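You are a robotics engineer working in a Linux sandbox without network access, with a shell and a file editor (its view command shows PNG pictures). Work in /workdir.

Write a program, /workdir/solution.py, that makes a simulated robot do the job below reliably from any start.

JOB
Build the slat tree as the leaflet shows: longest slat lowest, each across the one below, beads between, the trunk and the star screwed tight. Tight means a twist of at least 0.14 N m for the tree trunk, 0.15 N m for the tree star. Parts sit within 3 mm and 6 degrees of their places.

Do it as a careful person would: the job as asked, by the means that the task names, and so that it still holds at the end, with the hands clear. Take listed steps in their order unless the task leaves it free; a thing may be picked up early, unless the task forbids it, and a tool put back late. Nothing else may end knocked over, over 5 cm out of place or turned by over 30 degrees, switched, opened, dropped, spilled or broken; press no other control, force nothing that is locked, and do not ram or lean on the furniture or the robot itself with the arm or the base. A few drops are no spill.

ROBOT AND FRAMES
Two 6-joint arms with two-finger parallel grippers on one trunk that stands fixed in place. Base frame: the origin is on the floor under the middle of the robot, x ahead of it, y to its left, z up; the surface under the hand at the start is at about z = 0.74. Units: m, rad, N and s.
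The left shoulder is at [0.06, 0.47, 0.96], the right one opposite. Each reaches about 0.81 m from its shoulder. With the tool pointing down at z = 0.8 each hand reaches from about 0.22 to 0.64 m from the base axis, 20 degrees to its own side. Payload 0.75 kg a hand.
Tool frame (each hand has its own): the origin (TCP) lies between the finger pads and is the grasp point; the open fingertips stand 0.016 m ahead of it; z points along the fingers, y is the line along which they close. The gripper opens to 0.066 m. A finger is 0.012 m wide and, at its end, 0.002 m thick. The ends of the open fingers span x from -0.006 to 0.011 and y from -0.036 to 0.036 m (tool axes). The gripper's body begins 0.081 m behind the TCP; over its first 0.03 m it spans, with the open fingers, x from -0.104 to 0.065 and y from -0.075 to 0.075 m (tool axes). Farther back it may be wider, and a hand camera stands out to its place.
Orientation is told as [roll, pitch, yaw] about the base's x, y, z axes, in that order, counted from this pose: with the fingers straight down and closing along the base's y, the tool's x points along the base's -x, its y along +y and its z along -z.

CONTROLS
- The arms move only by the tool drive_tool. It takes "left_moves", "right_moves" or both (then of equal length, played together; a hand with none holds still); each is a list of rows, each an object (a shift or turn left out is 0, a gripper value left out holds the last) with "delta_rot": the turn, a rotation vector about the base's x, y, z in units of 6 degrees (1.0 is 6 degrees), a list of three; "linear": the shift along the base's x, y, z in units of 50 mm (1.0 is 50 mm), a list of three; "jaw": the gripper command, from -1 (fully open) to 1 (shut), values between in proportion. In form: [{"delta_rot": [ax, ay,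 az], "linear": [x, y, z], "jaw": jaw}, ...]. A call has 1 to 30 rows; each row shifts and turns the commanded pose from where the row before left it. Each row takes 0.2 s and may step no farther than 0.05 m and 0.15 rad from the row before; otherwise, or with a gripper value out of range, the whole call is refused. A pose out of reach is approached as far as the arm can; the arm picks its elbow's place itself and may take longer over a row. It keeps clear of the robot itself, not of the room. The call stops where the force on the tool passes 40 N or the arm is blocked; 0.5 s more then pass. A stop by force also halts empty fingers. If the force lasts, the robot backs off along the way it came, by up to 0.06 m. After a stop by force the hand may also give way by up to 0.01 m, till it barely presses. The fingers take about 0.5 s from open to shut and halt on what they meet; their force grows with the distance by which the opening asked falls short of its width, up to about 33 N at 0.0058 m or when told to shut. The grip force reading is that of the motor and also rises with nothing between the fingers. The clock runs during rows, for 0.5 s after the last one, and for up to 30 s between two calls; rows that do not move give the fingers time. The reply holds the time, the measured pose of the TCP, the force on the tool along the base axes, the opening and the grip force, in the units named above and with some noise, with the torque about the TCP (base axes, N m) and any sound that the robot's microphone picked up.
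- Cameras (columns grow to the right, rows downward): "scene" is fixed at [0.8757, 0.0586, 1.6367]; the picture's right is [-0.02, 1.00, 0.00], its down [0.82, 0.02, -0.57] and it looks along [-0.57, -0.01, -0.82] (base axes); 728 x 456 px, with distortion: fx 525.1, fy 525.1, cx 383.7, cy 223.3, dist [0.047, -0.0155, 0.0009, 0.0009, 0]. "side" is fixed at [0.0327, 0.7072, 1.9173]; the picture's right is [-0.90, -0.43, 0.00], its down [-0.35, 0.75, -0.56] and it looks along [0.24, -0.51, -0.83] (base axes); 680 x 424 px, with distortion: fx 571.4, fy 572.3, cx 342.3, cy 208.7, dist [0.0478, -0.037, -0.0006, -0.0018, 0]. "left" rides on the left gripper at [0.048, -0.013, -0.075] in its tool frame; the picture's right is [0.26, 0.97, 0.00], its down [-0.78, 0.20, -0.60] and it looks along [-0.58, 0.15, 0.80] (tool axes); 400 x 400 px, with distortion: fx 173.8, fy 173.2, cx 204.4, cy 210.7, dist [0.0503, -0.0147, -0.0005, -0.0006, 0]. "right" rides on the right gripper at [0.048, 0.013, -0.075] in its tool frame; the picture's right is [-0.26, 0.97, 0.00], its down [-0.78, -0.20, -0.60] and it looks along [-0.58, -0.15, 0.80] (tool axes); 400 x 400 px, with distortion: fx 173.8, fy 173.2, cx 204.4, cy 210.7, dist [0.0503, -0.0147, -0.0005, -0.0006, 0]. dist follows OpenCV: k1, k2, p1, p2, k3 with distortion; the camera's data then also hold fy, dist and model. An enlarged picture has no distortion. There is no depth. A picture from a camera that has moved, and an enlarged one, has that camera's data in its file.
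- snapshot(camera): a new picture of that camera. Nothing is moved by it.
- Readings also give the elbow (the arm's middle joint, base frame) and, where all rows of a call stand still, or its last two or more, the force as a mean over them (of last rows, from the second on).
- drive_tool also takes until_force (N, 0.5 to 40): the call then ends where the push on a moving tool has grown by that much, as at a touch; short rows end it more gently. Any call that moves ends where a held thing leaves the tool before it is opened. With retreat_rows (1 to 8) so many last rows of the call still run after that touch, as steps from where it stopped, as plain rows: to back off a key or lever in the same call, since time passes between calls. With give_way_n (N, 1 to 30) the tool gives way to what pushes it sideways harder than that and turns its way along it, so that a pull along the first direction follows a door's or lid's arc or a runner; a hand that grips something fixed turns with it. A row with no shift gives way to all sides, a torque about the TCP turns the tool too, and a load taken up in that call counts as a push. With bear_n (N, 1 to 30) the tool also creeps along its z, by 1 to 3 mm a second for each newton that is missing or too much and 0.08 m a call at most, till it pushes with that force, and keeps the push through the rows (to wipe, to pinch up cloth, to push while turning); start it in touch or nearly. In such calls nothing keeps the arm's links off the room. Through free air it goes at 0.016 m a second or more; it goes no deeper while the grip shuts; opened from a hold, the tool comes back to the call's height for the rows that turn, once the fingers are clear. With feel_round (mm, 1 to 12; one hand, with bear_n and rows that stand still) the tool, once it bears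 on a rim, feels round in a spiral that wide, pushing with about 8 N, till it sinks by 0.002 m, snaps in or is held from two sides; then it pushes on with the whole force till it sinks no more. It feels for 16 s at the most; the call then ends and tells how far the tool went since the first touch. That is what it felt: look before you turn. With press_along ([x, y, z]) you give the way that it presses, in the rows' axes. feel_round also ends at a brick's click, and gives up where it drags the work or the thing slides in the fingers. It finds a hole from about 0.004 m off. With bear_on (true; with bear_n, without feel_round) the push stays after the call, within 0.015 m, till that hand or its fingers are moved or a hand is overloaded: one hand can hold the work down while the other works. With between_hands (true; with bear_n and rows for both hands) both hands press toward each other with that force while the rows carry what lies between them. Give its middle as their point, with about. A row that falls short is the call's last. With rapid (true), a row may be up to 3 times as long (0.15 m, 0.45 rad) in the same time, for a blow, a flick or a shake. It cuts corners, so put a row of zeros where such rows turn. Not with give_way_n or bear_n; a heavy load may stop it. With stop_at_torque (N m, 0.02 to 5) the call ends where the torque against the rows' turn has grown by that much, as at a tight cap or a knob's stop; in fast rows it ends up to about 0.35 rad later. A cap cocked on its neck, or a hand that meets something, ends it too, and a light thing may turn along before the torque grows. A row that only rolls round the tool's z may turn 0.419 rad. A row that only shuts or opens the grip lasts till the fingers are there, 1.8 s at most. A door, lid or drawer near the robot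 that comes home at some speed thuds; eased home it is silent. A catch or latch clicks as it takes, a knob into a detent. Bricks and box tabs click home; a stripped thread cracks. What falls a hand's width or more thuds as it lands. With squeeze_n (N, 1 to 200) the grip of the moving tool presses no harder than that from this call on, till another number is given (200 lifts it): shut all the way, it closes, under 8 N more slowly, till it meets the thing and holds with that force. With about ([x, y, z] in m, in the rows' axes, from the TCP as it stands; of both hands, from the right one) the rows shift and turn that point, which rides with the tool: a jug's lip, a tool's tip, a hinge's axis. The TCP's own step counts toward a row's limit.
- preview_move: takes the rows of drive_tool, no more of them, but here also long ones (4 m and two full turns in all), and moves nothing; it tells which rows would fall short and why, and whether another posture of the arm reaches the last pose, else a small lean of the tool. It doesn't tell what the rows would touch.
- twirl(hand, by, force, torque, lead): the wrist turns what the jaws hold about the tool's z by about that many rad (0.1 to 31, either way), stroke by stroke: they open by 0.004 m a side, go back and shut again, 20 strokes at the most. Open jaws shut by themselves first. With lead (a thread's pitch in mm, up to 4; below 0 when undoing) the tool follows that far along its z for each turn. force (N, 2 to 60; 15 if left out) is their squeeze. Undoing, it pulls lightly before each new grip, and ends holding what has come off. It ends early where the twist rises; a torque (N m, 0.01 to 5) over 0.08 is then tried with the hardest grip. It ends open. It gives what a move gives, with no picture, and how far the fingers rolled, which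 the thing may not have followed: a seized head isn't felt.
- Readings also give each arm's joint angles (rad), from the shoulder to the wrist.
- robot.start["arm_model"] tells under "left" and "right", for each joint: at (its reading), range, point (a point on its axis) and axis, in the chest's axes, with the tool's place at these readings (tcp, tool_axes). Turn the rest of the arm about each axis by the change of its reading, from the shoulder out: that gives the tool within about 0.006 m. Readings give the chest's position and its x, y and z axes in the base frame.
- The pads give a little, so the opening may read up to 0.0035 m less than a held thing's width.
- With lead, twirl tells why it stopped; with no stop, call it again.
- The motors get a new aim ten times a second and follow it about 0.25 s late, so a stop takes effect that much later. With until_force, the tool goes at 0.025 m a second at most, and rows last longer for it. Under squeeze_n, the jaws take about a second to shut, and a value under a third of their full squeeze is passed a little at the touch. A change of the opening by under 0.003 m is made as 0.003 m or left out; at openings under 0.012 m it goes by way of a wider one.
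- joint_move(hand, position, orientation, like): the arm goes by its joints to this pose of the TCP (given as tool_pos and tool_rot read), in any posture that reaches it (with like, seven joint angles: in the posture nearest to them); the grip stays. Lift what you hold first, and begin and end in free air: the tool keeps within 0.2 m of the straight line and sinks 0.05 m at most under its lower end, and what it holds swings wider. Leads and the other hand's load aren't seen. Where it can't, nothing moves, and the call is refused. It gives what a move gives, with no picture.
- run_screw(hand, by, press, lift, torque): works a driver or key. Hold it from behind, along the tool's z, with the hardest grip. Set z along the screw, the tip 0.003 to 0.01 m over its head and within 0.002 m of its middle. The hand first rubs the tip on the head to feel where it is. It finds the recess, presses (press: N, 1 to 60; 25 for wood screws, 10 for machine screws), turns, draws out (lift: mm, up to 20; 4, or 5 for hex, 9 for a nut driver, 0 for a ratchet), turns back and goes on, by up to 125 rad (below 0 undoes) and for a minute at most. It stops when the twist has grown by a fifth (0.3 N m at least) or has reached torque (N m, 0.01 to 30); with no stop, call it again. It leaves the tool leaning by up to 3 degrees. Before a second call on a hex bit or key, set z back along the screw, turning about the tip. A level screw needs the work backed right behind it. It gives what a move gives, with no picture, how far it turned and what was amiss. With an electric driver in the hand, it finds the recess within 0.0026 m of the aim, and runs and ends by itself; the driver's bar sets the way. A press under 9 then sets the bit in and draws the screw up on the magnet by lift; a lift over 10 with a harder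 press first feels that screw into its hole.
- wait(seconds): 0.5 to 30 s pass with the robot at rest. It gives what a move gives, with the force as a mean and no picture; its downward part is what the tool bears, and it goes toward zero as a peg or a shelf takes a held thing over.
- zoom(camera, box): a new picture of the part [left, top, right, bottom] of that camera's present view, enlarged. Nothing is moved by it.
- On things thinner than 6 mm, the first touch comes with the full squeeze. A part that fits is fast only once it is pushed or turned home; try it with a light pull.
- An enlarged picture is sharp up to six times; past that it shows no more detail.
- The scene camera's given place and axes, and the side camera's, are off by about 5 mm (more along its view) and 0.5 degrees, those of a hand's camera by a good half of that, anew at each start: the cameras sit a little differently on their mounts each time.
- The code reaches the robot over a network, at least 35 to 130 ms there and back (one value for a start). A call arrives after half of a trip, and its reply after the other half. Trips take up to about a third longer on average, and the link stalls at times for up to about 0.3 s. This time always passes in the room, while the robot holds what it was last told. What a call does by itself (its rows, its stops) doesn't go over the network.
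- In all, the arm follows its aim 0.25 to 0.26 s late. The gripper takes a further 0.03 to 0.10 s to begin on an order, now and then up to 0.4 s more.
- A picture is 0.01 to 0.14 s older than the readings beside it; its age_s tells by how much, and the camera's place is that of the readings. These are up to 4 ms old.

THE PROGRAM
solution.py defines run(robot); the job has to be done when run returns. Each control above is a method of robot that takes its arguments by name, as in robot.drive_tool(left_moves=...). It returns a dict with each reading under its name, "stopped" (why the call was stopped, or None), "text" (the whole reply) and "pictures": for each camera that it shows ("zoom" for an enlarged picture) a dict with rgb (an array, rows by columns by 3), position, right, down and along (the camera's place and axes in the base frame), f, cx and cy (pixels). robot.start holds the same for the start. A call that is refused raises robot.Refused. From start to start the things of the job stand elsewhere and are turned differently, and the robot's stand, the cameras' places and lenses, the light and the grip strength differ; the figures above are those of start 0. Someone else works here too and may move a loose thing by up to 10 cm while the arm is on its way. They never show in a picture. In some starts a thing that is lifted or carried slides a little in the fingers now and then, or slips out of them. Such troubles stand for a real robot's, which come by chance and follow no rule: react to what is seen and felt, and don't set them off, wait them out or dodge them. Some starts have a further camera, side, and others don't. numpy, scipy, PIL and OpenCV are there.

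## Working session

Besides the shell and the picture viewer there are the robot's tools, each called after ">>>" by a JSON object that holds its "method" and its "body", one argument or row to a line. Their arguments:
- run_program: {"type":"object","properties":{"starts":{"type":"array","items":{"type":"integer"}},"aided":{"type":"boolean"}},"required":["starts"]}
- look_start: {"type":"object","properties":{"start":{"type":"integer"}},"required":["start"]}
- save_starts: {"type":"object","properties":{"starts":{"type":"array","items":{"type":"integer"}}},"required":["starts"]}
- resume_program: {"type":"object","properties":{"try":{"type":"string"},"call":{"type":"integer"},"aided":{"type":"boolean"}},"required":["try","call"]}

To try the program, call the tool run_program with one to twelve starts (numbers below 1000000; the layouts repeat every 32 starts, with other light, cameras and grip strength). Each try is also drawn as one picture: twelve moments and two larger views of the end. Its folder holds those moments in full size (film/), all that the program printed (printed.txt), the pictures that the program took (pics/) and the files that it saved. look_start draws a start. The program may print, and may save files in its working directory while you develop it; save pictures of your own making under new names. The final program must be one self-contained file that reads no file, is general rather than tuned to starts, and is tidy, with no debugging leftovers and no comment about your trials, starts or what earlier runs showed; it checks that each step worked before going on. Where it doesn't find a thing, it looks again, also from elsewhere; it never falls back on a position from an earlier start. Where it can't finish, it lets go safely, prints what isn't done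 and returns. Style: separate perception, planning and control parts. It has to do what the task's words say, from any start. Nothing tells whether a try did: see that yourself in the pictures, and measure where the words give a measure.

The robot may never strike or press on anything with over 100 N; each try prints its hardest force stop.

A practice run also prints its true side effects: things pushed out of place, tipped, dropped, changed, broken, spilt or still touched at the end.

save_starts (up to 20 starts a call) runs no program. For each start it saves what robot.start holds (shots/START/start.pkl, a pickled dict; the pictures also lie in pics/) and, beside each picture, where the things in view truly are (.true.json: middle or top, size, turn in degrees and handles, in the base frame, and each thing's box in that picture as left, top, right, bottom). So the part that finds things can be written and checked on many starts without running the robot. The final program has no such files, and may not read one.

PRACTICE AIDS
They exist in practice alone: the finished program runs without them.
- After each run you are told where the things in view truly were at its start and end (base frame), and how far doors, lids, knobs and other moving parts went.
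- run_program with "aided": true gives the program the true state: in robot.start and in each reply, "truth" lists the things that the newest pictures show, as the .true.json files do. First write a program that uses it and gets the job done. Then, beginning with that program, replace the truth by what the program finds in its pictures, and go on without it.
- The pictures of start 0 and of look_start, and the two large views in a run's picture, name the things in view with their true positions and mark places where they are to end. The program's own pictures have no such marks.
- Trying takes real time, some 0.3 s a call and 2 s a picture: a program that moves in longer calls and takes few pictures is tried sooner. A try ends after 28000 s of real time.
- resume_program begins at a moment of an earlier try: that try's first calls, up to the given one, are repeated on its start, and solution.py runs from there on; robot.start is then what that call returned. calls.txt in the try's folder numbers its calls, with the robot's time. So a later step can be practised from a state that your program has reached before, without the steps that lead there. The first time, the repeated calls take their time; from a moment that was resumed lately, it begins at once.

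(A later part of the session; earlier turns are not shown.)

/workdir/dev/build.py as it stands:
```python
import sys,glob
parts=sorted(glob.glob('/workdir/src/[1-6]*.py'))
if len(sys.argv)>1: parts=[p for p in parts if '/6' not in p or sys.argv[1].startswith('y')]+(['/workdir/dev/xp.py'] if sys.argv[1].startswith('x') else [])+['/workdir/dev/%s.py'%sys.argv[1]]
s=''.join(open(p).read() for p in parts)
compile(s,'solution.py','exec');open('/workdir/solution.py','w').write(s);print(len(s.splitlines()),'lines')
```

```bash
cd /workdir; cat src/54_skills.py src/50_control.py
```

```text
# ======================================================================================
# Control, 2: skills, each guided and checked by the cameras
# ======================================================================================

IN_HAND = np.r_[np.array([1.0, 0.5, 1.0]) * MM, np.array([0.7, 2.0, 0.7]) * DEG]
HOLDING_DOWN = 24 * MM, -0.3
SQUEEZES = {'bead': 14}     # N; out of a hard grip a round bead would shoot far
TIGHT = 0.25        # N m as read, which leaves room for the wrist's friction


class Skills:
    def __init__(self, scene, planner):
        self.scene, self.world, self.planner = scene, scene.world, planner

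    def travel(self, hand, pose):
        hand.leave()
        goal = hand.joints_for(pose)
        if np.abs(goal - hand.arm.read).max() > 0.03:
            routes = (Router(self.scene, hand, goal, room).route() for room in (TRAVEL_ROOM, 12 * MM, 7 * MM))
            stops = next(filter(None, routes), None)
            if stops is None:
                raise Setback(f'the {hand.name} hand has no free way')
            hand.swing(stops)

    def make_way(self, body, poses, point):
        """Sends the other hand out of the way of a body's poses, to where it sees the point; a loaded one only at need."""
        hand, other = body.hand, body.hand.other()
        if not other.way_out:
            hand.leave()
            rivals = np.vstack([body.balls(q) for q in [hand.arm.read] + [hand.joints_for(pose) for pose in poses]])
            if not other.load() or clearances(Body.of(other).balls(other.arm.read), rivals).min() < 30 * MM:
                self.travel(other, self.planner.standby(other, point, rivals))

    def sight(self, hand, thing, point, radius=30 * MM):
        """Makes sure that a thing is where it is thought to be, by the hand's own camera if that can see it."""
        view = self.scene.snapshot(hand.name)
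        verdicts = [self.scene.measure([view], thing)[thing]]
        if radius or verdicts[0] < 1:
            verdicts.append(self.scene.measure([self.scene.close_up(hand.name, point(), radius or 50 * MM)], thing)[thing])
        for name in [hand.other().name] + self.scene.fixed:
            if max(verdicts) < 1 and (min(verdicts) == 0 or thing.parent or len(self.world.family(thing)) > 1):
                verdicts.append(self.scene.watch([name], point(), max(radius, 0.6 * thing.length, 60 * MM), thing)[thing])
        if max(verdicts) < 1:
            thing.credit = 0
            self.scene.take_stock(view)
            raise Setback(f'the {thing.kind} is not where it was')

    def approach(self, grasp):
        """Brings the open fingers round a thing."""
        hand, thing = grasp.hand, grasp.thing
        hand.leave()
        hand.grip(grasp.opening)
        self.travel(hand, grasp.pose(grasp.hover))
        self.sight(hand, thing, lambda: carry(grasp.pose(), (0, 0, PAD)), 30 * MM * (thing.kind in ('base', 'trunk') or thing.lying()))
        hand.way_out, hand.opening = [grasp.pose(grasp.hover)], grasp.opening
        hand.slide(grasp.pose(max(grasp.hover - 15 * MM, 20 * MM)), grasp.pose(20 * MM), step=6 * MM)
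        self.sight(hand, thing, lambda: carry(grasp.pose(), (0, 0, PAD)), 0)
        for rise in (10 * MM, 4 * MM, 0):
            hand.sink(grasp.pose(rise))

    def pick(self, grasp):
        hand, thing = grasp.hand, grasp.thing
        self.approach(grasp)
        if not hand.holds(grasp.width, SQUEEZES.get(thing.kind, 200)):
            raise Setback(f'the fingers missed the {thing.kind}')
        error = hand.miss(grasp.pose(), (0, 0, PAD)) @ hand.pose()[:3, :3] * (1, 0, 1)
        self.world.reset(thing, shifted(grasp.grip, error), hand.tool, IN_HAND)
        self.world.loosen(thing, np.array([0, 0, 0, 0.4, 0, 0.25]) * grasp.roll)      # the pads may hold it by its edges
        lifts = [shifted(hand.pose(), rise * MM * UP) for rise in (45, 30, 18)]
        space = Space(self.scene, Body.of(hand))
        hand.way_out = [next((pose for pose in lifts if space.gaps(hand.joints_for(pose)).min() > 12 * MM),
                             lifts[-1 if thing.kind == 'slat' else 0])]
        hand.leave()
        self.check_load(hand)

    def check_load(self, hand):
        """Looks how a lifted part sits in the fingers, and lifts it by as much as it has slid down."""
        load = hand.load()
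        height = load.place()[2]
        if load.kind == 'trunk':
            self.scene.trace_rod([hand.other().name] + self.scene.fixed, load)
        self.sight(hand, load, load.place, max(25 * MM, load.length / 4, HOLDS[load.kind][3] / 2))
        if load.place()[2] < height - 7 * MM:
            hand.slide(shifted(hand.pose(), (height - load.place()[2] + 5 * MM) * UP))

    def draw(self, rake):
        hand, thing = rake.hand, rake.thing
        self.approach(rake)
        for _ in range(5):
            if hand.miss(rake.pose(), (0, 0, FINGERTIP))[2] < 6 * MM:       # else it has slid off
                hand.bear(6 * MM)
            hand.press(Rake.WAY / 5)
        thing.local = shifted(thing.local, Rake.WAY)
        self.world.loosen(thing, spread(8, 8))
        hand.way_out = [shifted(hand.pose(), 45 * MM * UP)]
        hand.leave()

    def carry_over(self, hand, target, aside=np.zeros(3)):
        """Brings a load over a target. Gives the tool's pose for each height, and the depth to be had."""
        load = hand.load()
        _, yaw, depth = self.planner.lowering(hand, load, load.local, target, hand.arm.read)
        if yaw is None:
            raise Setback(f'the {load.kind} cannot be brought down as it is held')

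        def goal(rise):
            return target.pose(yaw, rise) @ inverse(load.local)

        pose = shifted(goal(HOVER), goal(0)[:3, :3] @ aside * (1, 1, 0))
        if Space(self.scene, Body.of(hand)).cost([goal(HOVER), pose]) == np.inf:
            pose = goal(HOVER)
        self.make_way(Body.of(hand), [pose, goal(0), goal(-depth)], target.point())
        self.travel(hand, pose)
        self.world.loosen(load, SLID / 6)
        hand.way_out, hand.opening = [goal(HOVER)], np.clip(hand.gap + 15 * MM, HOLDS[load.kind][0], FULL_GAP)
        return goal, depth

    def set_down(self, hand, target):
        load = hand.load()
        for view in filter(None, self.scene.close_ups(self.scene.fixed, target.point(), 0.14)):
            self.scene.take_stock(view)
        goal, _ = self.carry_over(hand, target)
        self.scene.measure([self.scene.snapshot(hand.name)])
        hand.slide(goal(18 * MM), step=6 * MM)
        if load.kind in ('trunk', 'star'):      # these topple unless they are truly upright
            self.scene.watch(self.scene.cameras, load.above(HOLDS[load.kind][3] / 2), 0.6 * HOLDS[load.kind][3])
            hand.slide(goal(12 * MM))
        for rise in (8 * MM, 2 * MM):
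            hand.sink(goal(rise), load.local[:3, 3])
        if target.sunk(load) < -9 * MM:
            raise Setback(f'something lies under the {load.kind}')
        hand.press((target.sunk(load) - 3 * MM) * UP)
        self.world.reset(load, resting(load.place(), heading(load.pose())), None, spread(2, 3, 0.1, 0.05))
        hand.grip(hand.opening)
        hand.way_out = [shifted(hand.pose(), (HOLDS[load.kind][3] - HOLDS[load.kind][2] + HOVER) * UP)]
        hand.leave()
        self.sight(hand, load, load.place, 0)

    def line_up(self, hand, goal, target, base):
        """Comes down to just over a pin while all cameras compare it with the load's hole."""
        load, other = hand.load(), hand.other().name
        hand.slide(goal(HOVER), goal(20 * MM), step=6 * MM)
        hand.sink(goal(13 * MM), load.local[:3, 3])
        views = self.scene.close_ups([other] + self.scene.fixed, load.place(), max(0.55 * load.length, 30 * MM))
        if self.scene.measure(views + [self.scene.close_up(hand.name, target.point() + 13 * MM * UP, 30 * MM)], base)[load] < 1:
            self.sight(hand, load, load.place, 0)
        hand.sink(goal(8 * MM), load.local[:3, 3])
        self.scene.watch([other], target.point() + 8 * MM * UP, 30 * MM)
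        hand.sink(goal(4 * MM), load.local[:3, 3])
        for rise in (3.5 * MM, 3 * MM, 2 * MM):
            if norm(hand.miss(goal(0), load.local[:3, 3])[:2]) > 0.7 * MM:
                hand.nudge(hand.miss(goal(rise), load.local[:3, 3]))
        return norm(hand.miss(goal(0), load.local[:3, 3])[:2]) < 1.3 * MM

    def enter(self, hand, goal, target, base, entry):
        """Presses a load gently on its pin, and tells whether it is seen to be over it by the entry.

        It looks before it presses harder, as a pin that has missed the hole would push the load out of the fingers.
        """
        load = hand.load()
        for push in (5.5 * MM, 11 * MM):
            for _ in range(8):
                if target.sunk(load) < entry + 2 * MM and hand.lag[2] > -push:
                    astray = hand.miss(goal(0), load.local[:3, 3]) * (1, 1, 0) * (target.sunk(load) < entry and norm(hand.lag[:2]) < 2.5 * MM)
                    hand.press(astray - max(0.5 * MM, 3.5 * MM - 1.5 * norm(astray)) * UP)
            self.world.loosen(load, SLID / 3)
            self.world.loosen(base, spread(0.5))
            if self.scene.watch([hand.name, hand.other().name], target.point(), max(0.45 * load.length, 30 * MM), base)[load] < 1:
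                self.sight(hand, load, load.place, 0)
            offset = norm((load.place() - target.point())[:2])
            if target.sunk(load) > entry or offset > 3 * MM:
                break
        return target.sunk(load) > entry and offset < 8 * MM

    def thread(self, hand, target, pin, entry):
        """Lowers a load's hole over a pin, by the entry at least, and on as far as the hand has room."""
        load, base = hand.load(), pin.root()
        goal, depth = self.carry_over(hand, target, np.array([-15, 22 * hand.side, 0]) * MM)
        self.world.loosen(base, spread(0.5))
        self.sight(hand, pin, lambda: (target.point() + load.place()) / 2, 45 * MM)
        doubt = self.world.doubt(load, pin, target.point())
        for offset in np.array([0, 0, 0, 2.5, -2.5]) * MM:
            target.offset = offset * doubt
            if self.line_up(hand, goal, target, base) and self.enter(hand, goal, target, base, entry):
                break
            hand.ease()
            if strain(hand.joints_for(goal(0))) == np.inf:
                raise Setback(f'the {load.kind} has slid so that its pin is out of reach')
        else:
            raise Setback(f'the {load.kind} does not go over its pin')
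        while target.screwed and hand.lag[2] > -8 * MM and target.sunk(load) < 14 * MM:
            hand.press(-3 * MM * UP)
        while target.sunk(load) < depth - 3 * MM:
            before = target.sunk(load)
            hand.press(hand.miss(goal(-min(depth - 1 * MM, before + 20 * MM)), load.local[:3, 3]))
            if target.sunk(load) < before + 3 * MM:
                break

    def hold_down(self, hand, base, yaw, lean):
        """Presses the base on the table so that it cannot turn."""
        self.make_way(Body(hand, PRESS_GAP), press_approach(base, yaw, lean), base.place())
        hand.leave()
        hand.grip(PRESS_GAP)
        self.travel(hand, press_approach(base, yaw, lean)[0])
        self.sight(hand, base, lambda: base.above(STUD_TOP))
        poses = press_approach(base, yaw, lean)
        hand.way_out, hand.opening = poses[1::-1], 0
        hand.slide(poses[1])
        for pose in poses[2:]:
            hand.sink(pose)
        hand.bear(*HOLDING_DOWN)
        self.world.loosen(base, spread(1))
        self.world.loosen(hand.tool, spread(1, 0.3, 1, 0.3))
        self.sight(hand, base, lambda: base.above(STUD_TOP))
        self.check_hold(hand, base)

    @staticmethod
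    def check_hold(hand, base):
        tips = carry(hand.pose(), PRESSING_TIPS) - base.above(BASE_HEIGHT)
        if abs(tips[2]) > 6 * MM or not 18 * MM < norm(tips[:2]) < 42 * MM:
            raise Setback('the fingertips are not on the base')

    @staticmethod
    def spin(hand, end):
        """Turns the trunk clockwise by its rod, up to a reading of the wrist. Tells whether it resisted.

        The thin rod then rolls out of the pads, as it would under a push.
        """
        hand.bear(0)
        start = hand.arm.read[5]
        for reading in np.linspace(start, end, 5)[1:]:
            if hand.roll(reading - hand.arm.read[5], 0.11, stop_at_torque=0.2) or hand.gap < 0.5 * ROD_RADIUS:
                return True
        return False

    @staticmethod
    def stroke(hand, star, end):
        """Presses on the star and turns it clockwise, up to a reading of the wrist. Tells whether it came tight."""
        before, tight = hand.arm.read[5], False
        for _ in range(4):
            if tight or hand.arm.read[5] > end - 0.15:
                break
            hand.bear(10 * MM)
            if hand.roll(end - hand.arm.read[5], 0.11, stop_at_torque=0.2) or hand.twist > 0.13:
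                hand.other().bear(*HOLDING_DOWN)
                hand.bear(10 * MM)
                tight = any(hand.roll(0.04) or hand.twist >= TIGHT for _ in range(8))
        hand.ease()
        star.local = star.local @ frame(axes=turn_z(before - hand.arm.read[5]))
        return tight

    def regrip(self, grasp, base, period):
        """Opens, winds the wrist back and shuts on the same part again.

        The hand doesn't follow small shifts of the part: staying put draws it back, following would walk the base away.
        """
        hand, part = grasp.hand, grasp.thing
        hand.grip(grasp.opening)
        self.world.loosen(base, spread(1.5, 3))
        self.world.loosen(part, spread(0.1, 3, 0.8, 0.3))
        self.scene.measure([self.scene.snapshot(hand.name)], base)
        if hand.arm.read[5] - period > -3:
            hand.roll(-period)
        self.sight(hand, part, part.place, 0)
        miss = part.above(carry(grasp.local, (0, 0, PAD))[2]) - carry(hand.pose(), (0, 0, PAD))
        miss[:2] *= max(0.0, 1 - 2.5 * MM / (norm(miss[:2]) + 1e-9))
        if norm(miss[:2]) > 0.7 * MM or abs(miss[2]) > 3 * MM:
            hand.nudge(miss)
        if not hand.holds(grasp.width):
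            raise Setback(f'the fingers missed the {part.kind}')

    def wrench(self, hand, base, yaw, lean, sweep):
        """One stroke on the trunk's collar, taken from the side. Gives the greatest twist."""
        hand.leave()
        hand.grip(42 * MM)
        self.travel(hand, collar_pose(base, yaw, lean, 0.07))
        self.sight(hand, base, lambda: base.above(BASE_HEIGHT + 20 * MM), 40 * MM)
        hand.way_out, hand.opening = [collar_pose(base, yaw, lean, 0.07)], 44 * MM
        hand.slide(collar_pose(base, yaw, lean, 0.022))
        hand.slide(collar_pose(base, yaw, lean), step=5 * MM)
        if not hand.holds(2 * COLLAR_RADIUS):
            raise Setback("the fingers missed the trunk's collar")
        twists = []
        for k in range(1, int(round(sweep / (6 * DEG))) + 1):
            hand.drive([{'delta_rot': [0, 0, -0.25]}] * 4 + [STILL] * 2)
            hand.way_out = [collar_pose(base, yaw - k * 6 * DEG, lean, 0.07)]
            twists.append(hand.twist)
        hand.leave()
        self.world.loosen(base, spread(2))
        return float(np.mean(twists[-3:]))


# ======================================================================================
# Control, 1: one arm
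# ======================================================================================


class Setback(Exception):
    """Something didn't go as planned. The job looks again and repeats the step."""


def line(start, end, step):
    """Poses on the straight way between two, without the first, at most a step apart."""
    shift, rotation = end[:3, 3] - start[:3, 3], turn_vector(end[:3, :3] @ start[:3, :3].T)
    count = int(max(1, np.ceil(norm(shift) / step), np.ceil(norm(rotation) / (4 * step))))
    return [frame(start[:3, 3] + k / count * shift, turn(k / count * rotation) @ start[:3, :3]) for k in range(1, count + 1)]


def row(start, end):
    return {'linear': ((end[:3, 3] - start[:3, 3]) / (50 * MM)).tolist(),
            'delta_rot': (turn_vector(end[:3, :3] @ start[:3, :3].T) / (6 * DEG)).tolist()}


STILL = {'linear': [0.0, 0.0, 0.0]}


class Hand(HandModel):
    """Moves one arm. A joint that turns back is first led across the dead band of its friction."""

    SAG = np.array([0, -15, -10, 0, 4, 0]) / 1000
    DRAG = np.array([2.2, 12, 9, 3.5, 5, 2]) / 1000

    def __init__(self, robot, world, name):
        super().__init__(world, name, robot.start)
        self.robot, self.sense = robot, np.zeros(6)
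        self.aim = POINTING_DOWN        # the commanded axes
        self.lag = np.zeros(3)          # how far the command lies beyond what the tool presses on
        self.way_out, self.opening = [], FULL_GAP
        self.twist = self.push = 0.0

    def drive(self, rows, **options):
        """Plays rows. With a stop on torque, tells whether they ended there or twisted a part out of the fingers."""
        for first in range(0, len(rows), 30):
            part = rows[first:first + 30]
            reply = self.robot.drive_tool(**{self.name + '_moves': part}, **options)
            for hand in self.world.hands:
                hand.take_reply(reply)
            self.twist, self.push = float(reply[self.name + '_ft_torque'][2]), float(reply[self.name + '_contact_force'][2])
            for step in part:
                self.aim = turn(6 * DEG * np.array(step.get('delta_rot', (0, 0, 0)))) @ self.aim
            for hand in self.world.hands if reply['stopped'] else ():       # a stop drops both hands' commands
                hand.sense, hand.aim, hand.lag = np.zeros(6), hand.reading[:3, :3], np.zeros(3)
            for hand in self.world.hands:
                load = hand.load()
                if load and hand.gap < 0.4 * HOLDS[load.kind][1]:
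                    self.world.forget(load)
                    raise Setback(f'the {load.kind} slipped out of the {hand.name} hand')
            if reply['stopped'] and 'stop_at_torque' in options and ('torque' in reply['stopped'] or self.gap < 2 * MM):
                return True
            if reply['stopped']:
                raise Setback(f'the {self.name} hand was stopped: {reply["stopped"]}')
        return False

    def command(self, q=None):
        """The pose that has to be commanded for the joints to rest at some readings, or where they are."""
        return self.chain.pose((self.arm.read if q is None else q) + self.SAG + self.DRAG * self.sense)

    def follow(self, path):
        """Takes the joints through a list of readings."""
        rows, last, command = [], self.arm.read, self.command()
        for q in path:
            self.sense, last = np.clip(self.sense + (q - last) / 0.0005, -1, 1), q
            for pose in line(command, self.command(q), 0.036):
                rows.append(row(command, pose))
                command = pose
        self.drive(rows + [STILL] * 2)

    def slide(self, *poses, step=10 * MM):
        ends = (self.pose(),) + poses
        self.follow([self.joints_for(pose) for a, b in zip(ends, poses) for pose in line(a, b, step)])

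    def swing(self, stops):
        path = []
        for a, b in zip([self.arm.read] + stops, stops):
            count = int(np.ceil(np.abs((b - a) / [0.08, 0.08, 0.08, 0.12, 0.12, 0.12]).max())) + 2
            path += [a + (b - a) * (1 - np.cos(k / count * np.pi)) / 2 for k in range(1, count + 1)]
        self.follow(path)

    def nudge(self, shift, step=2.5 * MM):
        """A short straight shift. Only the waist is led, since the other joints keep their sense."""
        across = level(self.arm.read[0] + np.pi / 2)
        sideways, lead = shift @ across, np.zeros(3)
        if abs(sideways) < 0.3 * MM:
            shift = shift - sideways * across
        else:
            lead = (np.sign(sideways) - self.sense[0]) * self.DRAG[0] * self.distance(self.tool.place()) * across
            self.sense[0] = np.sign(sideways)
        count, before = int(np.ceil(norm(shift) / step + 1e-6)), self.arm.read
        self.drive([row(np.eye(4), frame(shift / count + (k == 0) * lead)) for k in range(count)] + [STILL] * 2)
        moved = self.arm.read - before
        self.sense[1:] = np.where(np.abs(moved) > 0.004, np.sign(moved), self.sense)[1:]

    def miss(self, pose, point):
        """How far a point that rides with the tool is from where a pose of the tool would have it."""
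        return carry(pose, point) - carry(self.pose(), point)

    def sink(self, pose, point=(0, 0, PAD)):
        """Nudges down to a pose, again where friction holds the arm short of its height, but not against a stop."""
        for _ in range(3):
            if self.push < 16:
                self.nudge(self.miss(pose, point))
            if self.miss(pose, point)[2] > -1.5 * MM:
                break

    def press(self, shift):
        """Moves the command on against what the tool may touch; the soft joints make that a push."""
        before = self.tool.place()
        self.lag = self.lag + shift
        self.nudge(shift)
        self.lag = self.lag - (self.tool.place() - before)

    def bear(self, depth, slope=0.0):
        """Presses down, and by the slope forward, with the command about so far below the tool."""
        way = slope * unit(self.pose()[:3, 2] * (1, 1, 0)) - UP
        for _ in range(3):
            if abs(depth + self.lag[2]) > 3 * MM:
                self.press(min(depth + self.lag[2], 12 * MM) * way)

    def ease(self):
        lag, self.lag = self.lag, np.zeros(3)
        if norm(lag) > 2 * MM:
            self.nudge(-lag, 5 * MM)

    def grip(self, gap, **options):
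        self.drive([{'jaw': float(np.clip(1 - 2 * gap / FULL_GAP, -1, 1))}], **options)

    def holds(self, width, squeeze=200):
        """Shuts the fingers and tells whether they met something of that width."""
        self.grip(0, squeeze_n=squeeze)
        return max(width - 5 * MM, 0.4 * width) < self.gap < width + 2.5 * MM

    def roll(self, angle, step=0.4, **options):
        """Turns the last joint alone; positive is clockwise as the hand sees it."""
        if norm(turn_vector(self.aim @ self.reading[:3, :3].T)) > 5 * DEG:
            self.aim = self.command()[:3, :3]
        count, before = int(np.ceil(abs(angle) / step)), self.arm.read[5]
        stopped = self.drive([{'delta_rot': (self.aim[:, 2] * angle / count / (6 * DEG)).tolist()}] * count + [STILL], **options)
        self.way_out = [pose @ frame(axes=turn_z(self.arm.read[5] - before)) for pose in self.way_out]
        return stopped

    def leave(self):
        """Lets go of all but a load, and backs out into free air by the way noted on coming in."""
        self.ease()
        if self.way_out:
            if not self.load() and self.gap < self.opening - 3 * MM:
                self.grip(self.opening)
            way, self.way_out = self.way_out, []
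            self.slide(*way)
```

```bash
cd /workdir; python dev/build.py; cp solution.py dev/solution_039.py; grep -n "truth\|open(\|import " solution.py
```

```text
2722 lines
11:from collections import Counter
12:from functools import partial
14:import cv2
15:import numpy as np
16:from scipy.sparse.csgraph import dijkstra
17:from scipy.spatial import ConvexHull
18:from scipy.spatial.distance import cdist
19:from scipy.spatial.transform import Rotation
```

>>> {"method": "run_program", "body": {
  "starts": [182,183,184,185,186,187,188,189,190,191,192,193],
  "aided": false
}}

```text
start 182: the program ran to its end; ended at 1483 s after 944 calls; force stops 0; side effects: none; picture: runs/039_start182/film.png
truly, at the start (base frame, m): cast stone base middle [0.377, 0.056, 0.758], turned 128.0 degrees; tree slat middle [0.37, 0.234, 0.745], turned -88.0 degrees; barrel bead middle [0.231, -0.026, 0.747], turned -123.0 degrees; tree slat middle [0.544, 0.235, 0.745], turned -95.0 degrees; barrel bead middle [0.284, -0.11, 0.747], turned 143.0 degrees; tree slat middle [0.236, 0.131, 0.745], turned -77.0 degrees; barrel bead middle [0.39, -0.152, 0.747], turned 169.0 degrees; tree slat middle [0.485, 0.207, 0.745], turned -77.0 degrees; barrel bead middle [0.364, -0.094, 0.747], turned 147.0 degrees; tree slat middle [0.313, 0.255, 0.745], turned -98.0 degrees; barrel bead middle [0.302, -0.218, 0.747], turned 105.0 degrees; tree slat middle [0.428, 0.291, 0.745], turned -84.0 degrees; tree trunk middle [0.517, -0.121, 0.838], turned 152.0 degrees; tree star middle [0.479, -0.192, 0.781], turned -118.0 degrees; trunk holder middle [0.498, -0.156, 0.748], turned -118.0 degrees; ring quarter middle [0.276, -0.385, 0.749], turned -92.0 degrees
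truly, at the end (base frame, m): cast stone base middle [0.325, -0.031, 0.758], turned 113.0 degrees; tree slat middle [0.324, -0.031, 0.805], turned 142.0 degrees; barrel bead middle [0.324, -0.03, 0.869], turned -82.0 degrees; tree slat middle [0.324, -0.03, 0.831], turned -126.0 degrees; barrel bead middle [0.325, -0.03, 0.895], turned 36.0 degrees; tree slat middle [0.324, -0.03, 0.856], turned 140.0 degrees; barrel bead middle [0.325, -0.03, 0.818], turned -164.0 degrees; tree slat middle [0.324, -0.03, 0.882], turned 50.0 degrees; barrel bead middle [0.324, -0.03, 0.921], turned 57.0 degrees; tree slat middle [0.324, -0.03, 0.908], turned 140.0 degrees; barrel bead middle [0.324, -0.031, 0.844], turned 136.0 degrees; tree slat middle [0.324, -0.03, 0.934], turned 51.0 degrees; tree trunk middle [0.325, -0.031, 0.858], turned 168.0 degrees; tree star middle [0.325, -0.031, 0.973], turned -8.0 degrees; ring quarter middle [0.276, -0.385, 0.749], turned -92.0 degrees; ring quarter middle [0.381, -0.385, 0.749], turned -88.0 degrees
The tree is built.

start 183: the program ran to its end; ended at 1430 s after 915 calls; force stops 0; side effects: none; picture: runs/039_start183/film.png
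truly, at the start (base frame, m): cast stone base middle [0.487, 0.0, 0.758], turned 148.0 degrees; tree slat middle [0.364, 0.255, 0.745], turned -90.0 degrees; barrel bead middle [0.241, 0.027, 0.747], turned 175.0 degrees; tree slat middle [0.523, 0.251, 0.745], turned -88.0 degrees; barrel bead middle [0.285, -0.05, 0.747], turned -179.0 degrees; tree slat middle [0.224, 0.231, 0.745], turned -97.0 degrees; barrel bead middle [0.28, -0.148, 0.747], turned -160.0 degrees; tree slat middle [0.48, 0.25, 0.745], turned -91.0 degrees; barrel bead middle [0.48, -0.105, 0.747], turned 148.0 degrees; tree slat middle [0.311, 0.298, 0.745], turned -98.0 degrees; barrel bead middle [0.363, -0.164, 0.747], turned 170.0 degrees; tree slat middle [0.425, 0.164, 0.745], turned -65.0 degrees; tree trunk middle [0.561, -0.131, 0.838], turned 177.0 degrees; tree star middle [0.557, -0.211, 0.781], turned -93.0 degrees; trunk holder middle [0.559, -0.171, 0.748], turned -93.0 degrees; ring quarter middle [0.276, -0.385, 0.749], turned -92.0 degrees
truly, at the end (base frame, m): cast stone base middle [0.368, -0.058, 0.758], turned 137.0 degrees; tree slat middle [0.368, -0.059, 0.805], turned 161.0 degrees; barrel bead middle [0.369, -0.059, 0.895], turned -145.0 degrees; tree slat middle [0.369, -0.058, 0.831], turned -109.0 degrees; barrel bead middle [0.369, -0.058, 0.921], turned 155.0 degrees; tree slat middle [0.369, -0.059, 0.857], turned -20.0 degrees; barrel bead middle [0.369, -0.059, 0.869], turned -124.0 degrees; tree slat middle [0.368, -0.059, 0.882], turned 72.0 degrees; barrel bead middle [0.369, -0.059, 0.844], turned 107.0 degrees; tree slat middle [0.369, -0.058, 0.908], turned 160.0 degrees; barrel bead middle [0.368, -0.058, 0.818], turned -170.0 degrees;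 tree slat middle [0.369, -0.058, 0.934], turned -110.0 degrees; tree trunk middle [0.368, -0.058, 0.858], turned -155.0 degrees; tree star middle [0.368, -0.058, 0.973], turned -13.0 degrees; ring quarter middle [0.276, -0.385, 0.749], turned -92.0 degrees; ring quarter middle [0.381, -0.385, 0.749], turned -88.0 degrees
The tree is built.

start 184: the program ran to its end; ended at 1468 s after 964 calls; force stops 0; side effects: none; picture: runs/039_start184/film.png
truly, at the start (base frame, m): cast stone base middle [0.479, 0.034, 0.758], turned -13.0 degrees; tree slat middle [0.464, 0.31, 0.745], turned -82.0 degrees; barrel bead middle [0.504, -0.13, 0.747], turned 64.0 degrees; tree slat middle [0.629, 0.26, 0.745], turned -94.0 degrees; barrel bead middle [0.397, -0.063, 0.747], turned 47.0 degrees; tree slat middle [0.33, 0.324, 0.745], turned -84.0 degrees; barrel bead middle [0.48, -0.176, 0.747], turned -150.0 degrees; tree slat middle [0.573, 0.279, 0.745], turned -98.0 degrees; barrel bead middle [0.399, -0.138, 0.747], turned -176.0 degrees; tree slat middle [0.396, 0.259, 0.745], turned -98.0 degrees; barrel bead middle [0.383, -0.213, 0.747], turned -67.0 degrees; tree slat middle [0.521, 0.289, 0.745], turned -94.0 degrees; tree trunk middle [0.608, -0.063, 0.838], turned 174.0 degrees; tree star middle [0.599, -0.142, 0.781], turned -96.0 degrees; ring quarter middle [0.376, -0.335, 0.749], turned -92.0 degrees; ring quarter middle [0.481, -0.336, 0.749], turned -88.0 degrees
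truly, at the end (base frame, m): cast stone base middle [0.344, -0.1, 0.758], turned -33.0 degrees; tree slat middle [0.344, -0.1, 0.805], turned 154.0 degrees; barrel bead middle [0.344, -0.1, 0.869], turned 83.0 degrees; tree slat middle [0.344, -0.1, 0.831], turned -116.0 degrees; barrel bead middle [0.344, -0.1, 0.895], turned -3.0 degrees; tree slat middle [0.344, -0.1, 0.857], turned 154.0 degrees; barrel bead middle [0.344, -0.1, 0.844], turned -143.0 degrees; tree slat middle [0.344, -0.1, 0.882], turned -114.0 degrees; barrel bead middle [0.344, -0.1, 0.921], turned -178.0 degrees; tree slat middle [0.344, -0.1, 0.908], turned 156.0 degrees; barrel bead middle [0.344, -0.1, 0.818], turned 1.0 degrees; tree slat middle [0.344, -0.1, 0.934], turned -110.0 degrees; tree trunk middle [0.344, -0.1, 0.858], turned -132.0 degrees; tree star middle [0.344, -0.1, 0.973], turned -9.0 degrees; ring quarter middle [0.376, -0.335, 0.749], turned -92.0 degrees; ring quarter middle [0.481, -0.336, 0.749], turned -88.0 degrees
To thread bead 1: the bead is not where it was
The tree is built.

start 185: the program ran to its end; ended at 1408 s after 878 calls; force stops 0; side effects: none; picture: runs/039_start185/film.png
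truly, at the start (base frame, m): cast stone base middle [0.357, 0.017, 0.758], turned 178.0 degrees; tree slat middle [0.46, 0.211, 0.745], turned -95.0 degrees; barrel bead middle [0.351, -0.159, 0.747], turned 111.0 degrees; tree slat middle [0.646, 0.143, 0.745], turned -87.0 degrees; barrel bead middle [0.402, -0.108, 0.747], turned 167.0 degrees; tree slat middle [0.346, 0.182, 0.745], turned -106.0 degrees; barrel bead middle [0.365, -0.215, 0.747], turned -177.0 degrees; tree slat middle [0.582, 0.21, 0.745], turned -101.0 degrees; barrel bead middle [0.439, -0.164, 0.747], turned -153.0 degrees; tree slat middle [0.406, 0.211, 0.745], turned -89.0 degrees; barrel bead middle [0.444, -0.277, 0.747], turned -179.0 degrees; tree slat middle [0.518, 0.084, 0.745], turned -87.0 degrees; tree trunk middle [0.61, -0.041, 0.838], turned 176.0 degrees; tree star middle [0.605, -0.121, 0.781], turned -94.0 degrees; trunk holder middle [0.607, -0.081, 0.748], turned -94.0 degrees; leaflet middle [0.797, 0.112, 0.873], turned -91.0 degrees
truly, at the end (base frame, m): cast stone base middle [0.349, -0.054, 0.758], turned 164.0 degrees; tree slat middle [0.349, -0.054, 0.805], turned 146.0 degrees; barrel bead middle [0.349, -0.054, 0.818], turned 91.0 degrees; tree slat middle [0.349, -0.054, 0.831], turned -124.0 degrees; barrel bead middle [0.348, -0.054, 0.921], turned -117.0 degrees; tree slat middle [0.348, -0.054, 0.857], turned 145.0 degrees; barrel bead middle [0.348, -0.054, 0.869], turned -178.0 degrees; tree slat middle [0.348, -0.054, 0.882], turned -123.0 degrees; barrel bead middle [0.348, -0.054, 0.844], turned -172.0 degrees; tree slat middle [0.348, -0.054, 0.908], turned 146.0 degrees; barrel bead middle [0.348, -0.054, 0.895], turned -156.0 degrees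; tree slat middle [0.348, -0.054, 0.934], turned -125.0 degrees; tree trunk middle [0.349, -0.054, 0.858], turned 177.0 degrees; tree star middle [0.349, -0.054, 0.973], turned -38.0 degrees; ring quarter middle [0.376, -0.435, 0.749], turned -92.0 degrees
The tree is built.

start 186: the program ran to its end; ended at 1372 s after 865 calls; force stops 0; side effects: none; picture: runs/039_start186/film.png
truly, at the start (base frame, m): cast stone base middle [0.373, 0.022, 0.758], turned 112.0 degrees; tree slat middle [0.476, 0.195, 0.745], turned -92.0 degrees; barrel bead middle [0.495, -0.087, 0.747], turned 174.0 degrees; tree slat middle [0.643, 0.182, 0.745], turned -91.0 degrees; barrel bead middle [0.523, -0.209, 0.747], turned -178.0 degrees; tree slat middle [0.347, 0.213, 0.745], turned -95.0 degrees; barrel bead middle [0.454, -0.164, 0.747], turned 170.0 degrees; tree slat middle [0.573, 0.236, 0.745], turned -86.0 degrees; barrel bead middle [0.455, -0.268, 0.747], turned 176.0 degrees; tree slat middle [0.419, 0.152, 0.745], turned -109.0 degrees; barrel bead middle [0.413, -0.246, 0.747], turned 172.0 degrees; tree slat middle [0.568, 0.099, 0.745], turned -111.0 degrees; tree trunk middle [0.578, -0.035, 0.838], turned -168.0 degrees; tree star middle [0.595, -0.113, 0.781], turned -78.0 degrees; trunk holder middle [0.587, -0.074, 0.748], turned -78.0 degrees; ring quarter middle [0.376, -0.435, 0.749], turned -92.0 degrees
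truly, at the end (base frame, m): cast stone base middle [0.365, -0.056, 0.758], turned 109.0 degrees; tree slat middle [0.365, -0.056, 0.805], turned -118.0 degrees; barrel bead middle [0.364, -0.056, 0.921], turned 7.0 degrees; tree slat middle [0.364, -0.056, 0.831], turned -29.0 degrees; barrel bead middle [0.365, -0.057, 0.869], turned -147.0 degrees; tree slat middle [0.365, -0.056, 0.857], turned 61.0 degrees; barrel bead middle [0.364, -0.056, 0.818], turned 151.0 degrees; tree slat middle [0.364, -0.056, 0.882], turned -30.0 degrees; barrel bead middle [0.364, -0.057, 0.895], turned -155.0 degrees; tree slat middle [0.364, -0.056, 0.908], turned -119.0 degrees; barrel bead middle [0.365, -0.057, 0.844], turned -142.0 degrees; tree slat middle [0.364, -0.056, 0.934], turned -29.0 degrees; tree trunk middle [0.365, -0.056, 0.858], turned -170.0 degrees; tree star middle [0.365, -0.056, 0.973], turned -17.0 degrees; ring quarter middle [0.376, -0.435, 0.749], turned -92.0 degrees; ring quarter middle [0.481, -0.435, 0.749], turned -88.0 degrees
The tree is built.

start 187: the program ran to its end; ended at 1392 s after 889 calls; force stops 0; side effects: none; picture: runs/039_start187/film.png
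truly, at the start (base frame, m): cast stone base middle [0.352, 0.049, 0.758], turned -179.0 degrees; tree slat middle [0.473, 0.31, 0.745], turned -95.0 degrees; barrel bead middle [0.412, -0.059, 0.747], turned 123.0 degrees; tree slat middle [0.639, 0.216, 0.745], turned -96.0 degrees; barrel bead middle [0.482, 0.03, 0.747], turned -177.0 degrees; tree slat middle [0.366, 0.337, 0.745], turned -90.0 degrees; barrel bead middle [0.342, -0.086, 0.747], turned -152.0 degrees; tree slat middle [0.536, 0.168, 0.745], turned -98.0 degrees; barrel bead middle [0.474, -0.1, 0.747], turned 116.0 degrees; tree slat middle [0.412, 0.254, 0.745], turned -93.0 degrees; barrel bead middle [0.46, -0.208, 0.747], turned -178.0 degrees; tree slat middle [0.549, 0.335, 0.745], turned -80.0 degrees; tree trunk middle [0.618, -0.068, 0.838], turned 151.0 degrees; tree star middle [0.579, -0.138, 0.781], turned -119.0 degrees; ring quarter middle [0.376, -0.335, 0.749], turned -92.0 degrees; trunk holder middle [0.599, -0.103, 0.748], turned -119.0 degrees
truly, at the end (base frame, m): cast stone base middle [0.343, -0.046, 0.758], turned -180.0 degrees; tree slat middle [0.342, -0.046, 0.805], turned 148.0 degrees; barrel bead middle [0.343, -0.046, 0.921], turned 138.0 degrees; tree slat middle [0.343, -0.046, 0.831], turned -123.0 degrees; barrel bead middle [0.342, -0.046, 0.844], turned 166.0 degrees; tree slat middle [0.342, -0.046, 0.856], turned 147.0 degrees; barrel bead middle [0.342, -0.046, 0.895], turned -158.0 degrees; tree slat middle [0.343, -0.046, 0.882], turned -123.0 degrees; barrel bead middle [0.342, -0.046, 0.818], turned 126.0 degrees; tree slat middle [0.342, -0.046, 0.908], turned 147.0 degrees; barrel bead middle [0.342, -0.046, 0.869], turned -135.0 degrees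; tree slat middle [0.343, -0.046, 0.934], turned -122.0 degrees; tree trunk middle [0.343, -0.046, 0.858], turned 149.0 degrees; tree star middle [0.343, -0.046, 0.973], turned -24.0 degrees; ring quarter middle [0.376, -0.335, 0.749], turned -92.0 degrees; ring quarter middle [0.481, -0.335, 0.749], turned -88.0 degrees
To thread bead 4: the bead is not where it was
The tree is built.

start 188: the program ran to its end; ended at 1322 s after 871 calls; force stops 0; side effects: none; picture: runs/039_start188/film.png
truly, at the start (base frame, m): cast stone base middle [0.399, -0.025, 0.758], turned -31.0 degrees; tree slat middle [0.412, 0.169, 0.745], turned -86.0 degrees; barrel bead middle [0.435, -0.173, 0.747], turned 180.0 degrees; tree slat middle [0.582, 0.07, 0.745], turned -90.0 degrees; barrel bead middle [0.305, -0.187, 0.747], turned 179.0 degrees; tree slat middle [0.282, 0.046, 0.745], turned -95.0 degrees; barrel bead middle [0.347, -0.23, 0.747], turned 148.0 degrees; tree slat middle [0.528, 0.121, 0.745], turned -101.0 degrees; barrel bead middle [0.425, -0.308, 0.747], turned -168.0 degrees; tree slat middle [0.36, 0.167, 0.745], turned -85.0 degrees; barrel bead middle [0.287, -0.334, 0.747], turned -19.0 degrees; tree slat middle [0.475, 0.143, 0.745], turned -96.0 degrees; tree trunk middle [0.495, -0.207, 0.838], turned 178.0 degrees; tree star middle [0.491, -0.287, 0.781], turned -92.0 degrees; trunk holder middle [0.493, -0.247, 0.748], turned -92.0 degrees; ring quarter middle [0.431, -0.485, 0.749], turned -88.0 degrees
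truly, at the end (base frame, m): cast stone base middle [0.348, -0.05, 0.758], turned -38.0 degrees; tree slat middle [0.348, -0.05, 0.805], turned 143.0 degrees; barrel bead middle [0.349, -0.049, 0.818], turned -161.0 degrees; tree slat middle [0.349, -0.05, 0.831], turned -127.0 degrees; barrel bead middle [0.348, -0.05, 0.869], turned -158.0 degrees; tree slat middle [0.348, -0.05, 0.856], turned -39.0 degrees; barrel bead middle [0.348, -0.05, 0.844], turned -175.0 degrees; tree slat middle [0.348, -0.05, 0.882], turned -127.0 degrees; barrel bead middle [0.348, -0.05, 0.895], turned -109.0 degrees; tree slat middle [0.348, -0.05, 0.908], turned 143.0 degrees; barrel bead middle [0.348, -0.05, 0.921], turned -81.0 degrees; tree slat middle [0.348, -0.049, 0.934], turned -127.0 degrees; tree trunk middle [0.348, -0.05, 0.858], turned -20.0 degrees; tree star middle [0.348, -0.05, 0.973], turned -9.0 degrees; ring quarter middle [0.326, -0.485, 0.749], turned -92.0 degrees; trunk holder middle [0.493, -0.247, 0.748], turned -92.0 degrees
To thread bead 1: the bead is not where it was
The tree is built.

start 189: the program ran to its end; ended at 1319 s after 838 calls; force stops 0; side effects: none; picture: runs/039_start189/film.png
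truly, at the start (base frame, m): cast stone base middle [0.438, 0.048, 0.758], turned 113.0 degrees; tree slat middle [0.405, 0.229, 0.745], turned -92.0 degrees; barrel bead middle [0.461, -0.084, 0.747], turned -48.0 degrees; tree slat middle [0.589, 0.28, 0.745], turned -90.0 degrees; barrel bead middle [0.313, -0.107, 0.747], turned -179.0 degrees; tree slat middle [0.295, 0.158, 0.745], turned -109.0 degrees; barrel bead middle [0.354, -0.125, 0.747], turned 164.0 degrees; tree slat middle [0.597, 0.12, 0.745], turned -90.0 degrees; barrel bead middle [0.363, -0.205, 0.747], turned -179.0 degrees; tree slat middle [0.359, 0.281, 0.745], turned -93.0 degrees; barrel bead middle [0.283, -0.153, 0.747], turned 83.0 degrees; tree slat middle [0.473, 0.316, 0.745], turned -52.0 degrees; tree trunk middle [0.539, -0.088, 0.838], turned -157.0 degrees; tree star middle [0.57, -0.162, 0.781], turned -67.0 degrees; trunk holder middle [0.555, -0.125, 0.748], turned -67.0 degrees; ring quarter middle [0.326, -0.385, 0.749], turned -92.0 degrees
truly, at the end (base frame, m): cast stone base middle [0.318, -0.03, 0.758], turned 89.0 degrees; tree slat middle [0.318, -0.031, 0.805], turned -134.0 degrees; barrel bead middle [0.319, -0.03, 0.869], turned -15.0 degrees; tree slat middle [0.319, -0.031, 0.831], turned -43.0 degrees; barrel bead middle [0.319, -0.031, 0.921], turned -162.0 degrees; tree slat middle [0.318, -0.031, 0.857], turned -133.0 degrees; barrel bead middle [0.318, -0.03, 0.818], turned 172.0 degrees; tree slat middle [0.319, -0.031, 0.882], turned -44.0 degrees; barrel bead middle [0.319, -0.03, 0.895], turned 177.0 degrees; tree slat middle [0.319, -0.031, 0.908], turned 46.0 degrees; barrel bead middle [0.318, -0.031, 0.844], turned 67.0 degrees; tree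 slat middle [0.319, -0.031, 0.934], turned 136.0 degrees; tree trunk middle [0.318, -0.03, 0.858], turned -136.0 degrees; tree star middle [0.318, -0.03, 0.973], turned 155.0 degrees; ring quarter middle [0.326, -0.385, 0.749], turned -92.0 degrees; ring quarter middle [0.431, -0.385, 0.749], turned -88.0 degrees
The tree is built.

start 190: the program ran to its end; ended at 1352 s after 856 calls; force stops 0; side effects: none; picture: runs/039_start190/film.png
truly, at the start (base frame, m): cast stone base middle [0.373, -0.107, 0.758], turned 61.0 degrees; tree slat middle [0.359, 0.146, 0.745], turned -87.0 degrees; barrel bead middle [0.231, -0.136, 0.747], turned 36.0 degrees; tree slat middle [0.546, 0.086, 0.745], turned -81.0 degrees; barrel bead middle [0.474, -0.138, 0.747], turned -162.0 degrees; tree slat middle [0.242, 0.152, 0.745], turned 112.0 degrees; barrel bead middle [0.272, -0.148, 0.747], turned 180.0 degrees; tree slat middle [0.471, 0.189, 0.745], turned -95.0 degrees; barrel bead middle [0.361, -0.217, 0.747], turned -159.0 degrees; tree slat middle [0.308, 0.188, 0.745], turned -90.0 degrees; barrel bead middle [0.296, -0.355, 0.747], turned -178.0 degrees; tree slat middle [0.405, 0.178, 0.745], turned -91.0 degrees; tree trunk middle [0.483, -0.267, 0.838], turned 178.0 degrees; tree star middle [0.48, -0.347, 0.781], turned -92.0 degrees; trunk holder middle [0.482, -0.307, 0.748], turned -92.0 degrees; ring quarter middle [0.381, -0.485, 0.749], turned -88.0 degrees
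truly, at the end (base frame, m): cast stone base middle [0.34, -0.043, 0.758], turned 70.0 degrees; tree slat middle [0.34, -0.043, 0.805], turned 138.0 degrees; barrel bead middle [0.34, -0.043, 0.844], turned 27.0 degrees; tree slat middle [0.34, -0.043, 0.831], turned -131.0 degrees; barrel bead middle [0.34, -0.043, 0.869], turned -153.0 degrees; tree slat middle [0.34, -0.043, 0.857], turned 138.0 degrees; barrel bead middle [0.34, -0.043, 0.818], turned -151.0 degrees; tree slat middle [0.34, -0.042, 0.882], turned -131.0 degrees; barrel bead middle [0.34, -0.042, 0.895], turned -157.0 degrees; tree slat middle [0.34, -0.042, 0.908], turned 139.0 degrees; barrel bead middle [0.34, -0.042, 0.921], turned -150.0 degrees; tree slat middle [0.34, -0.043, 0.934], turned -131.0 degrees; tree trunk middle [0.34, -0.043, 0.858], turned -2.0 degrees; tree star middle [0.34, -0.043, 0.973], turned -17.0 degrees; ring quarter middle [0.381, -0.485, 0.749], turned -88.0 degrees; ring quarter middle [0.276, -0.485, 0.749], turned -92.0 degrees
The tree is built.

start 191: the program ran to its end; ended at 1396 s after 868 calls; force stops 0; side effects: none; picture: runs/039_start191/film.png
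truly, at the start (base frame, m): cast stone base middle [0.565, 0.026, 0.758], turned -152.0 degrees; tree slat middle [0.519, 0.272, 0.745], turned -84.0 degrees; barrel bead middle [0.41, 0.034, 0.747], turned 159.0 degrees; tree slat middle [0.696, 0.228, 0.745], turned -76.0 degrees; barrel bead middle [0.533, -0.142, 0.747], turned 177.0 degrees; tree slat middle [0.383, 0.23, 0.745], turned -87.0 degrees; barrel bead middle [0.507, -0.092, 0.747], turned -171.0 degrees; tree slat middle [0.621, 0.273, 0.745], turned -92.0 degrees; barrel bead middle [0.517, -0.231, 0.747], turned -146.0 degrees; tree slat middle [0.459, 0.247, 0.745], turned -92.0 degrees; barrel bead middle [0.474, -0.24, 0.747], turned 178.0 degrees; tree slat middle [0.575, 0.282, 0.745], turned -94.0 degrees; tree trunk middle [0.642, -0.115, 0.838], turned 179.0 degrees; tree star middle [0.641, -0.195, 0.781], turned -91.0 degrees; ring quarter middle [0.426, -0.385, 0.749], turned -92.0 degrees; trunk holder middle [0.642, -0.155, 0.748], turned -91.0 degrees
truly, at the end (base frame, m): cast stone base middle [0.401, -0.091, 0.758], turned -174.0 degrees; tree slat middle [0.401, -0.09, 0.805], turned -112.0 degrees; barrel bead middle [0.4, -0.091, 0.844], turned 152.0 degrees; tree slat middle [0.401, -0.09, 0.831], turned -22.0 degrees; barrel bead middle [0.4, -0.091, 0.869], turned 172.0 degrees; tree slat middle [0.4, -0.091, 0.857], turned 69.0 degrees; barrel bead middle [0.4, -0.091, 0.818], turned -175.0 degrees; tree slat middle [0.4, -0.091, 0.882], turned -21.0 degrees; barrel bead middle [0.401, -0.09, 0.921], turned -135.0 degrees; tree slat middle [0.4, -0.091, 0.908], turned 69.0 degrees; barrel bead middle [0.4, -0.091, 0.895], turned -165.0 degrees; tree slat middle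 [0.4, -0.09, 0.934], turned -20.0 degrees; tree trunk middle [0.401, -0.091, 0.858], turned 175.0 degrees; tree star middle [0.401, -0.091, 0.973], turned -34.0 degrees; ring quarter middle [0.426, -0.385, 0.749], turned -92.0 degrees; ring quarter middle [0.531, -0.386, 0.749], turned -88.0 degrees
The tree is built.

start 192: the program ran to its end; ended at 1255 s after 818 calls; force stops 0; side effects: none; picture: runs/039_start192/film.png
truly, at the start (base frame, m): cast stone base middle [0.321, 0.051, 0.758], turned -18.0 degrees; tree slat middle [0.409, 0.259, 0.745], turned -92.0 degrees; barrel bead middle [0.447, 0.049, 0.747], turned 112.0 degrees; tree slat middle [0.596, 0.254, 0.745], turned -97.0 degrees; barrel bead middle [0.337, -0.078, 0.747], turned 45.0 degrees; tree slat middle [0.293, 0.213, 0.745], turned -88.0 degrees; barrel bead middle [0.305, -0.151, 0.747], turned 150.0 degrees; tree slat middle [0.53, 0.166, 0.745], turned -81.0 degrees; barrel bead middle [0.438, -0.248, 0.747], turned -175.0 degrees; tree slat middle [0.358, 0.183, 0.745], turned -94.0 degrees; barrel bead middle [0.396, -0.268, 0.747], turned -148.0 degrees; tree slat middle [0.47, 0.27, 0.745], turned -71.0 degrees; tree trunk middle [0.513, -0.091, 0.838], turned 170.0 degrees; tree star middle [0.5, -0.17, 0.781], turned -100.0 degrees; trunk holder middle [0.507, -0.131, 0.748], turned -100.0 degrees; ring quarter middle [0.326, -0.385, 0.749], turned -92.0 degrees
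truly, at the end (base frame, m): cast stone base middle [0.336, -0.038, 0.758], turned -19.0 degrees; tree slat middle [0.336, -0.037, 0.805], turned 138.0 degrees; barrel bead middle [0.337, -0.037, 0.844], turned 107.0 degrees; tree slat middle [0.336, -0.037, 0.831], turned -132.0 degrees; barrel bead middle [0.336, -0.038, 0.921], turned 56.0 degrees; tree slat middle [0.336, -0.037, 0.857], turned 139.0 degrees; barrel bead middle [0.336, -0.037, 0.818], turned 135.0 degrees; tree slat middle [0.336, -0.037, 0.882], turned -131.0 degrees; barrel bead middle [0.336, -0.037, 0.869], turned -162.0 degrees; tree slat middle [0.336, -0.037, 0.908], turned 139.0 degrees; barrel bead middle [0.336, -0.037, 0.895], turned -137.0 degrees; tree slat middle [0.336, -0.037, 0.934], turned 50.0 degrees; tree trunk middle [0.336, -0.038, 0.858], turned -159.0 degrees; tree star middle [0.336, -0.038, 0.973], turned -17.0 degrees; ring quarter middle [0.326, -0.385, 0.749], turned -92.0 degrees; ring quarter middle [0.431, -0.385, 0.749], turned -88.0 degrees
The tree is built.

start 193: the program ran to its end; ended at 1526 s after 974 calls; force stops 0; side effects: none; picture: runs/039_start193/film.png
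truly, at the start (base frame, m): cast stone base middle [0.48, -0.001, 0.758], turned -13.0 degrees; tree slat middle [0.366, 0.242, 0.745], turned -88.0 degrees; barrel bead middle [0.322, -0.066, 0.747], turned -98.0 degrees; tree slat middle [0.535, 0.253, 0.745], turned -98.0 degrees; barrel bead middle [0.389, -0.077, 0.747], turned 170.0 degrees; tree slat middle [0.258, 0.13, 0.745], turned -90.0 degrees; barrel bead middle [0.428, -0.242, 0.747], turned -169.0 degrees; tree slat middle [0.466, 0.243, 0.745], turned -88.0 degrees; barrel bead middle [0.333, -0.128, 0.747], turned -171.0 degrees; tree slat middle [0.289, 0.292, 0.745], turned -61.0 degrees; barrel bead middle [0.353, -0.2, 0.747], turned -115.0 degrees; tree slat middle [0.413, 0.223, 0.745], turned -98.0 degrees; tree trunk middle [0.501, -0.161, 0.838], turned -175.0 degrees; tree star middle [0.507, -0.241, 0.781], turned -85.0 degrees; trunk holder middle [0.504, -0.201, 0.748], turned -85.0 degrees; ring quarter middle [0.381, -0.385, 0.749], turned -88.0 degrees
truly, at the end (base frame, m): cast stone base middle [0.317, -0.031, 0.758], turned -34.0 degrees; tree slat middle [0.316, -0.031, 0.805], turned 142.0 degrees; barrel bead middle [0.317, -0.03, 0.895], turned -105.0 degrees; tree slat middle [0.317, -0.03, 0.831], turned 52.0 degrees; barrel bead middle [0.317, -0.03, 0.921], turned -179.0 degrees; tree slat middle [0.317, -0.03, 0.857], turned 141.0 degrees; barrel bead middle [0.317, -0.03, 0.869], turned -145.0 degrees; tree slat middle [0.317, -0.03, 0.882], turned 52.0 degrees; barrel bead middle [0.317, -0.03, 0.818], turned -152.0 degrees; tree slat middle [0.317, -0.03, 0.908], turned 140.0 degrees; barrel bead middle [0.317, -0.03, 0.844], turned -87.0 degrees; tree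 slat middle [0.317, -0.03, 0.934], turned 51.0 degrees; tree trunk middle [0.317, -0.031, 0.858], turned -164.0 degrees; tree star middle [0.317, -0.031, 0.973], turned -16.0 degrees; ring quarter middle [0.276, -0.385, 0.749], turned -92.0 degrees; ring quarter middle [0.381, -0.385, 0.749], turned -88.0 degrees
To thread bead 2: the bead is not where it was
The tree is built.
```

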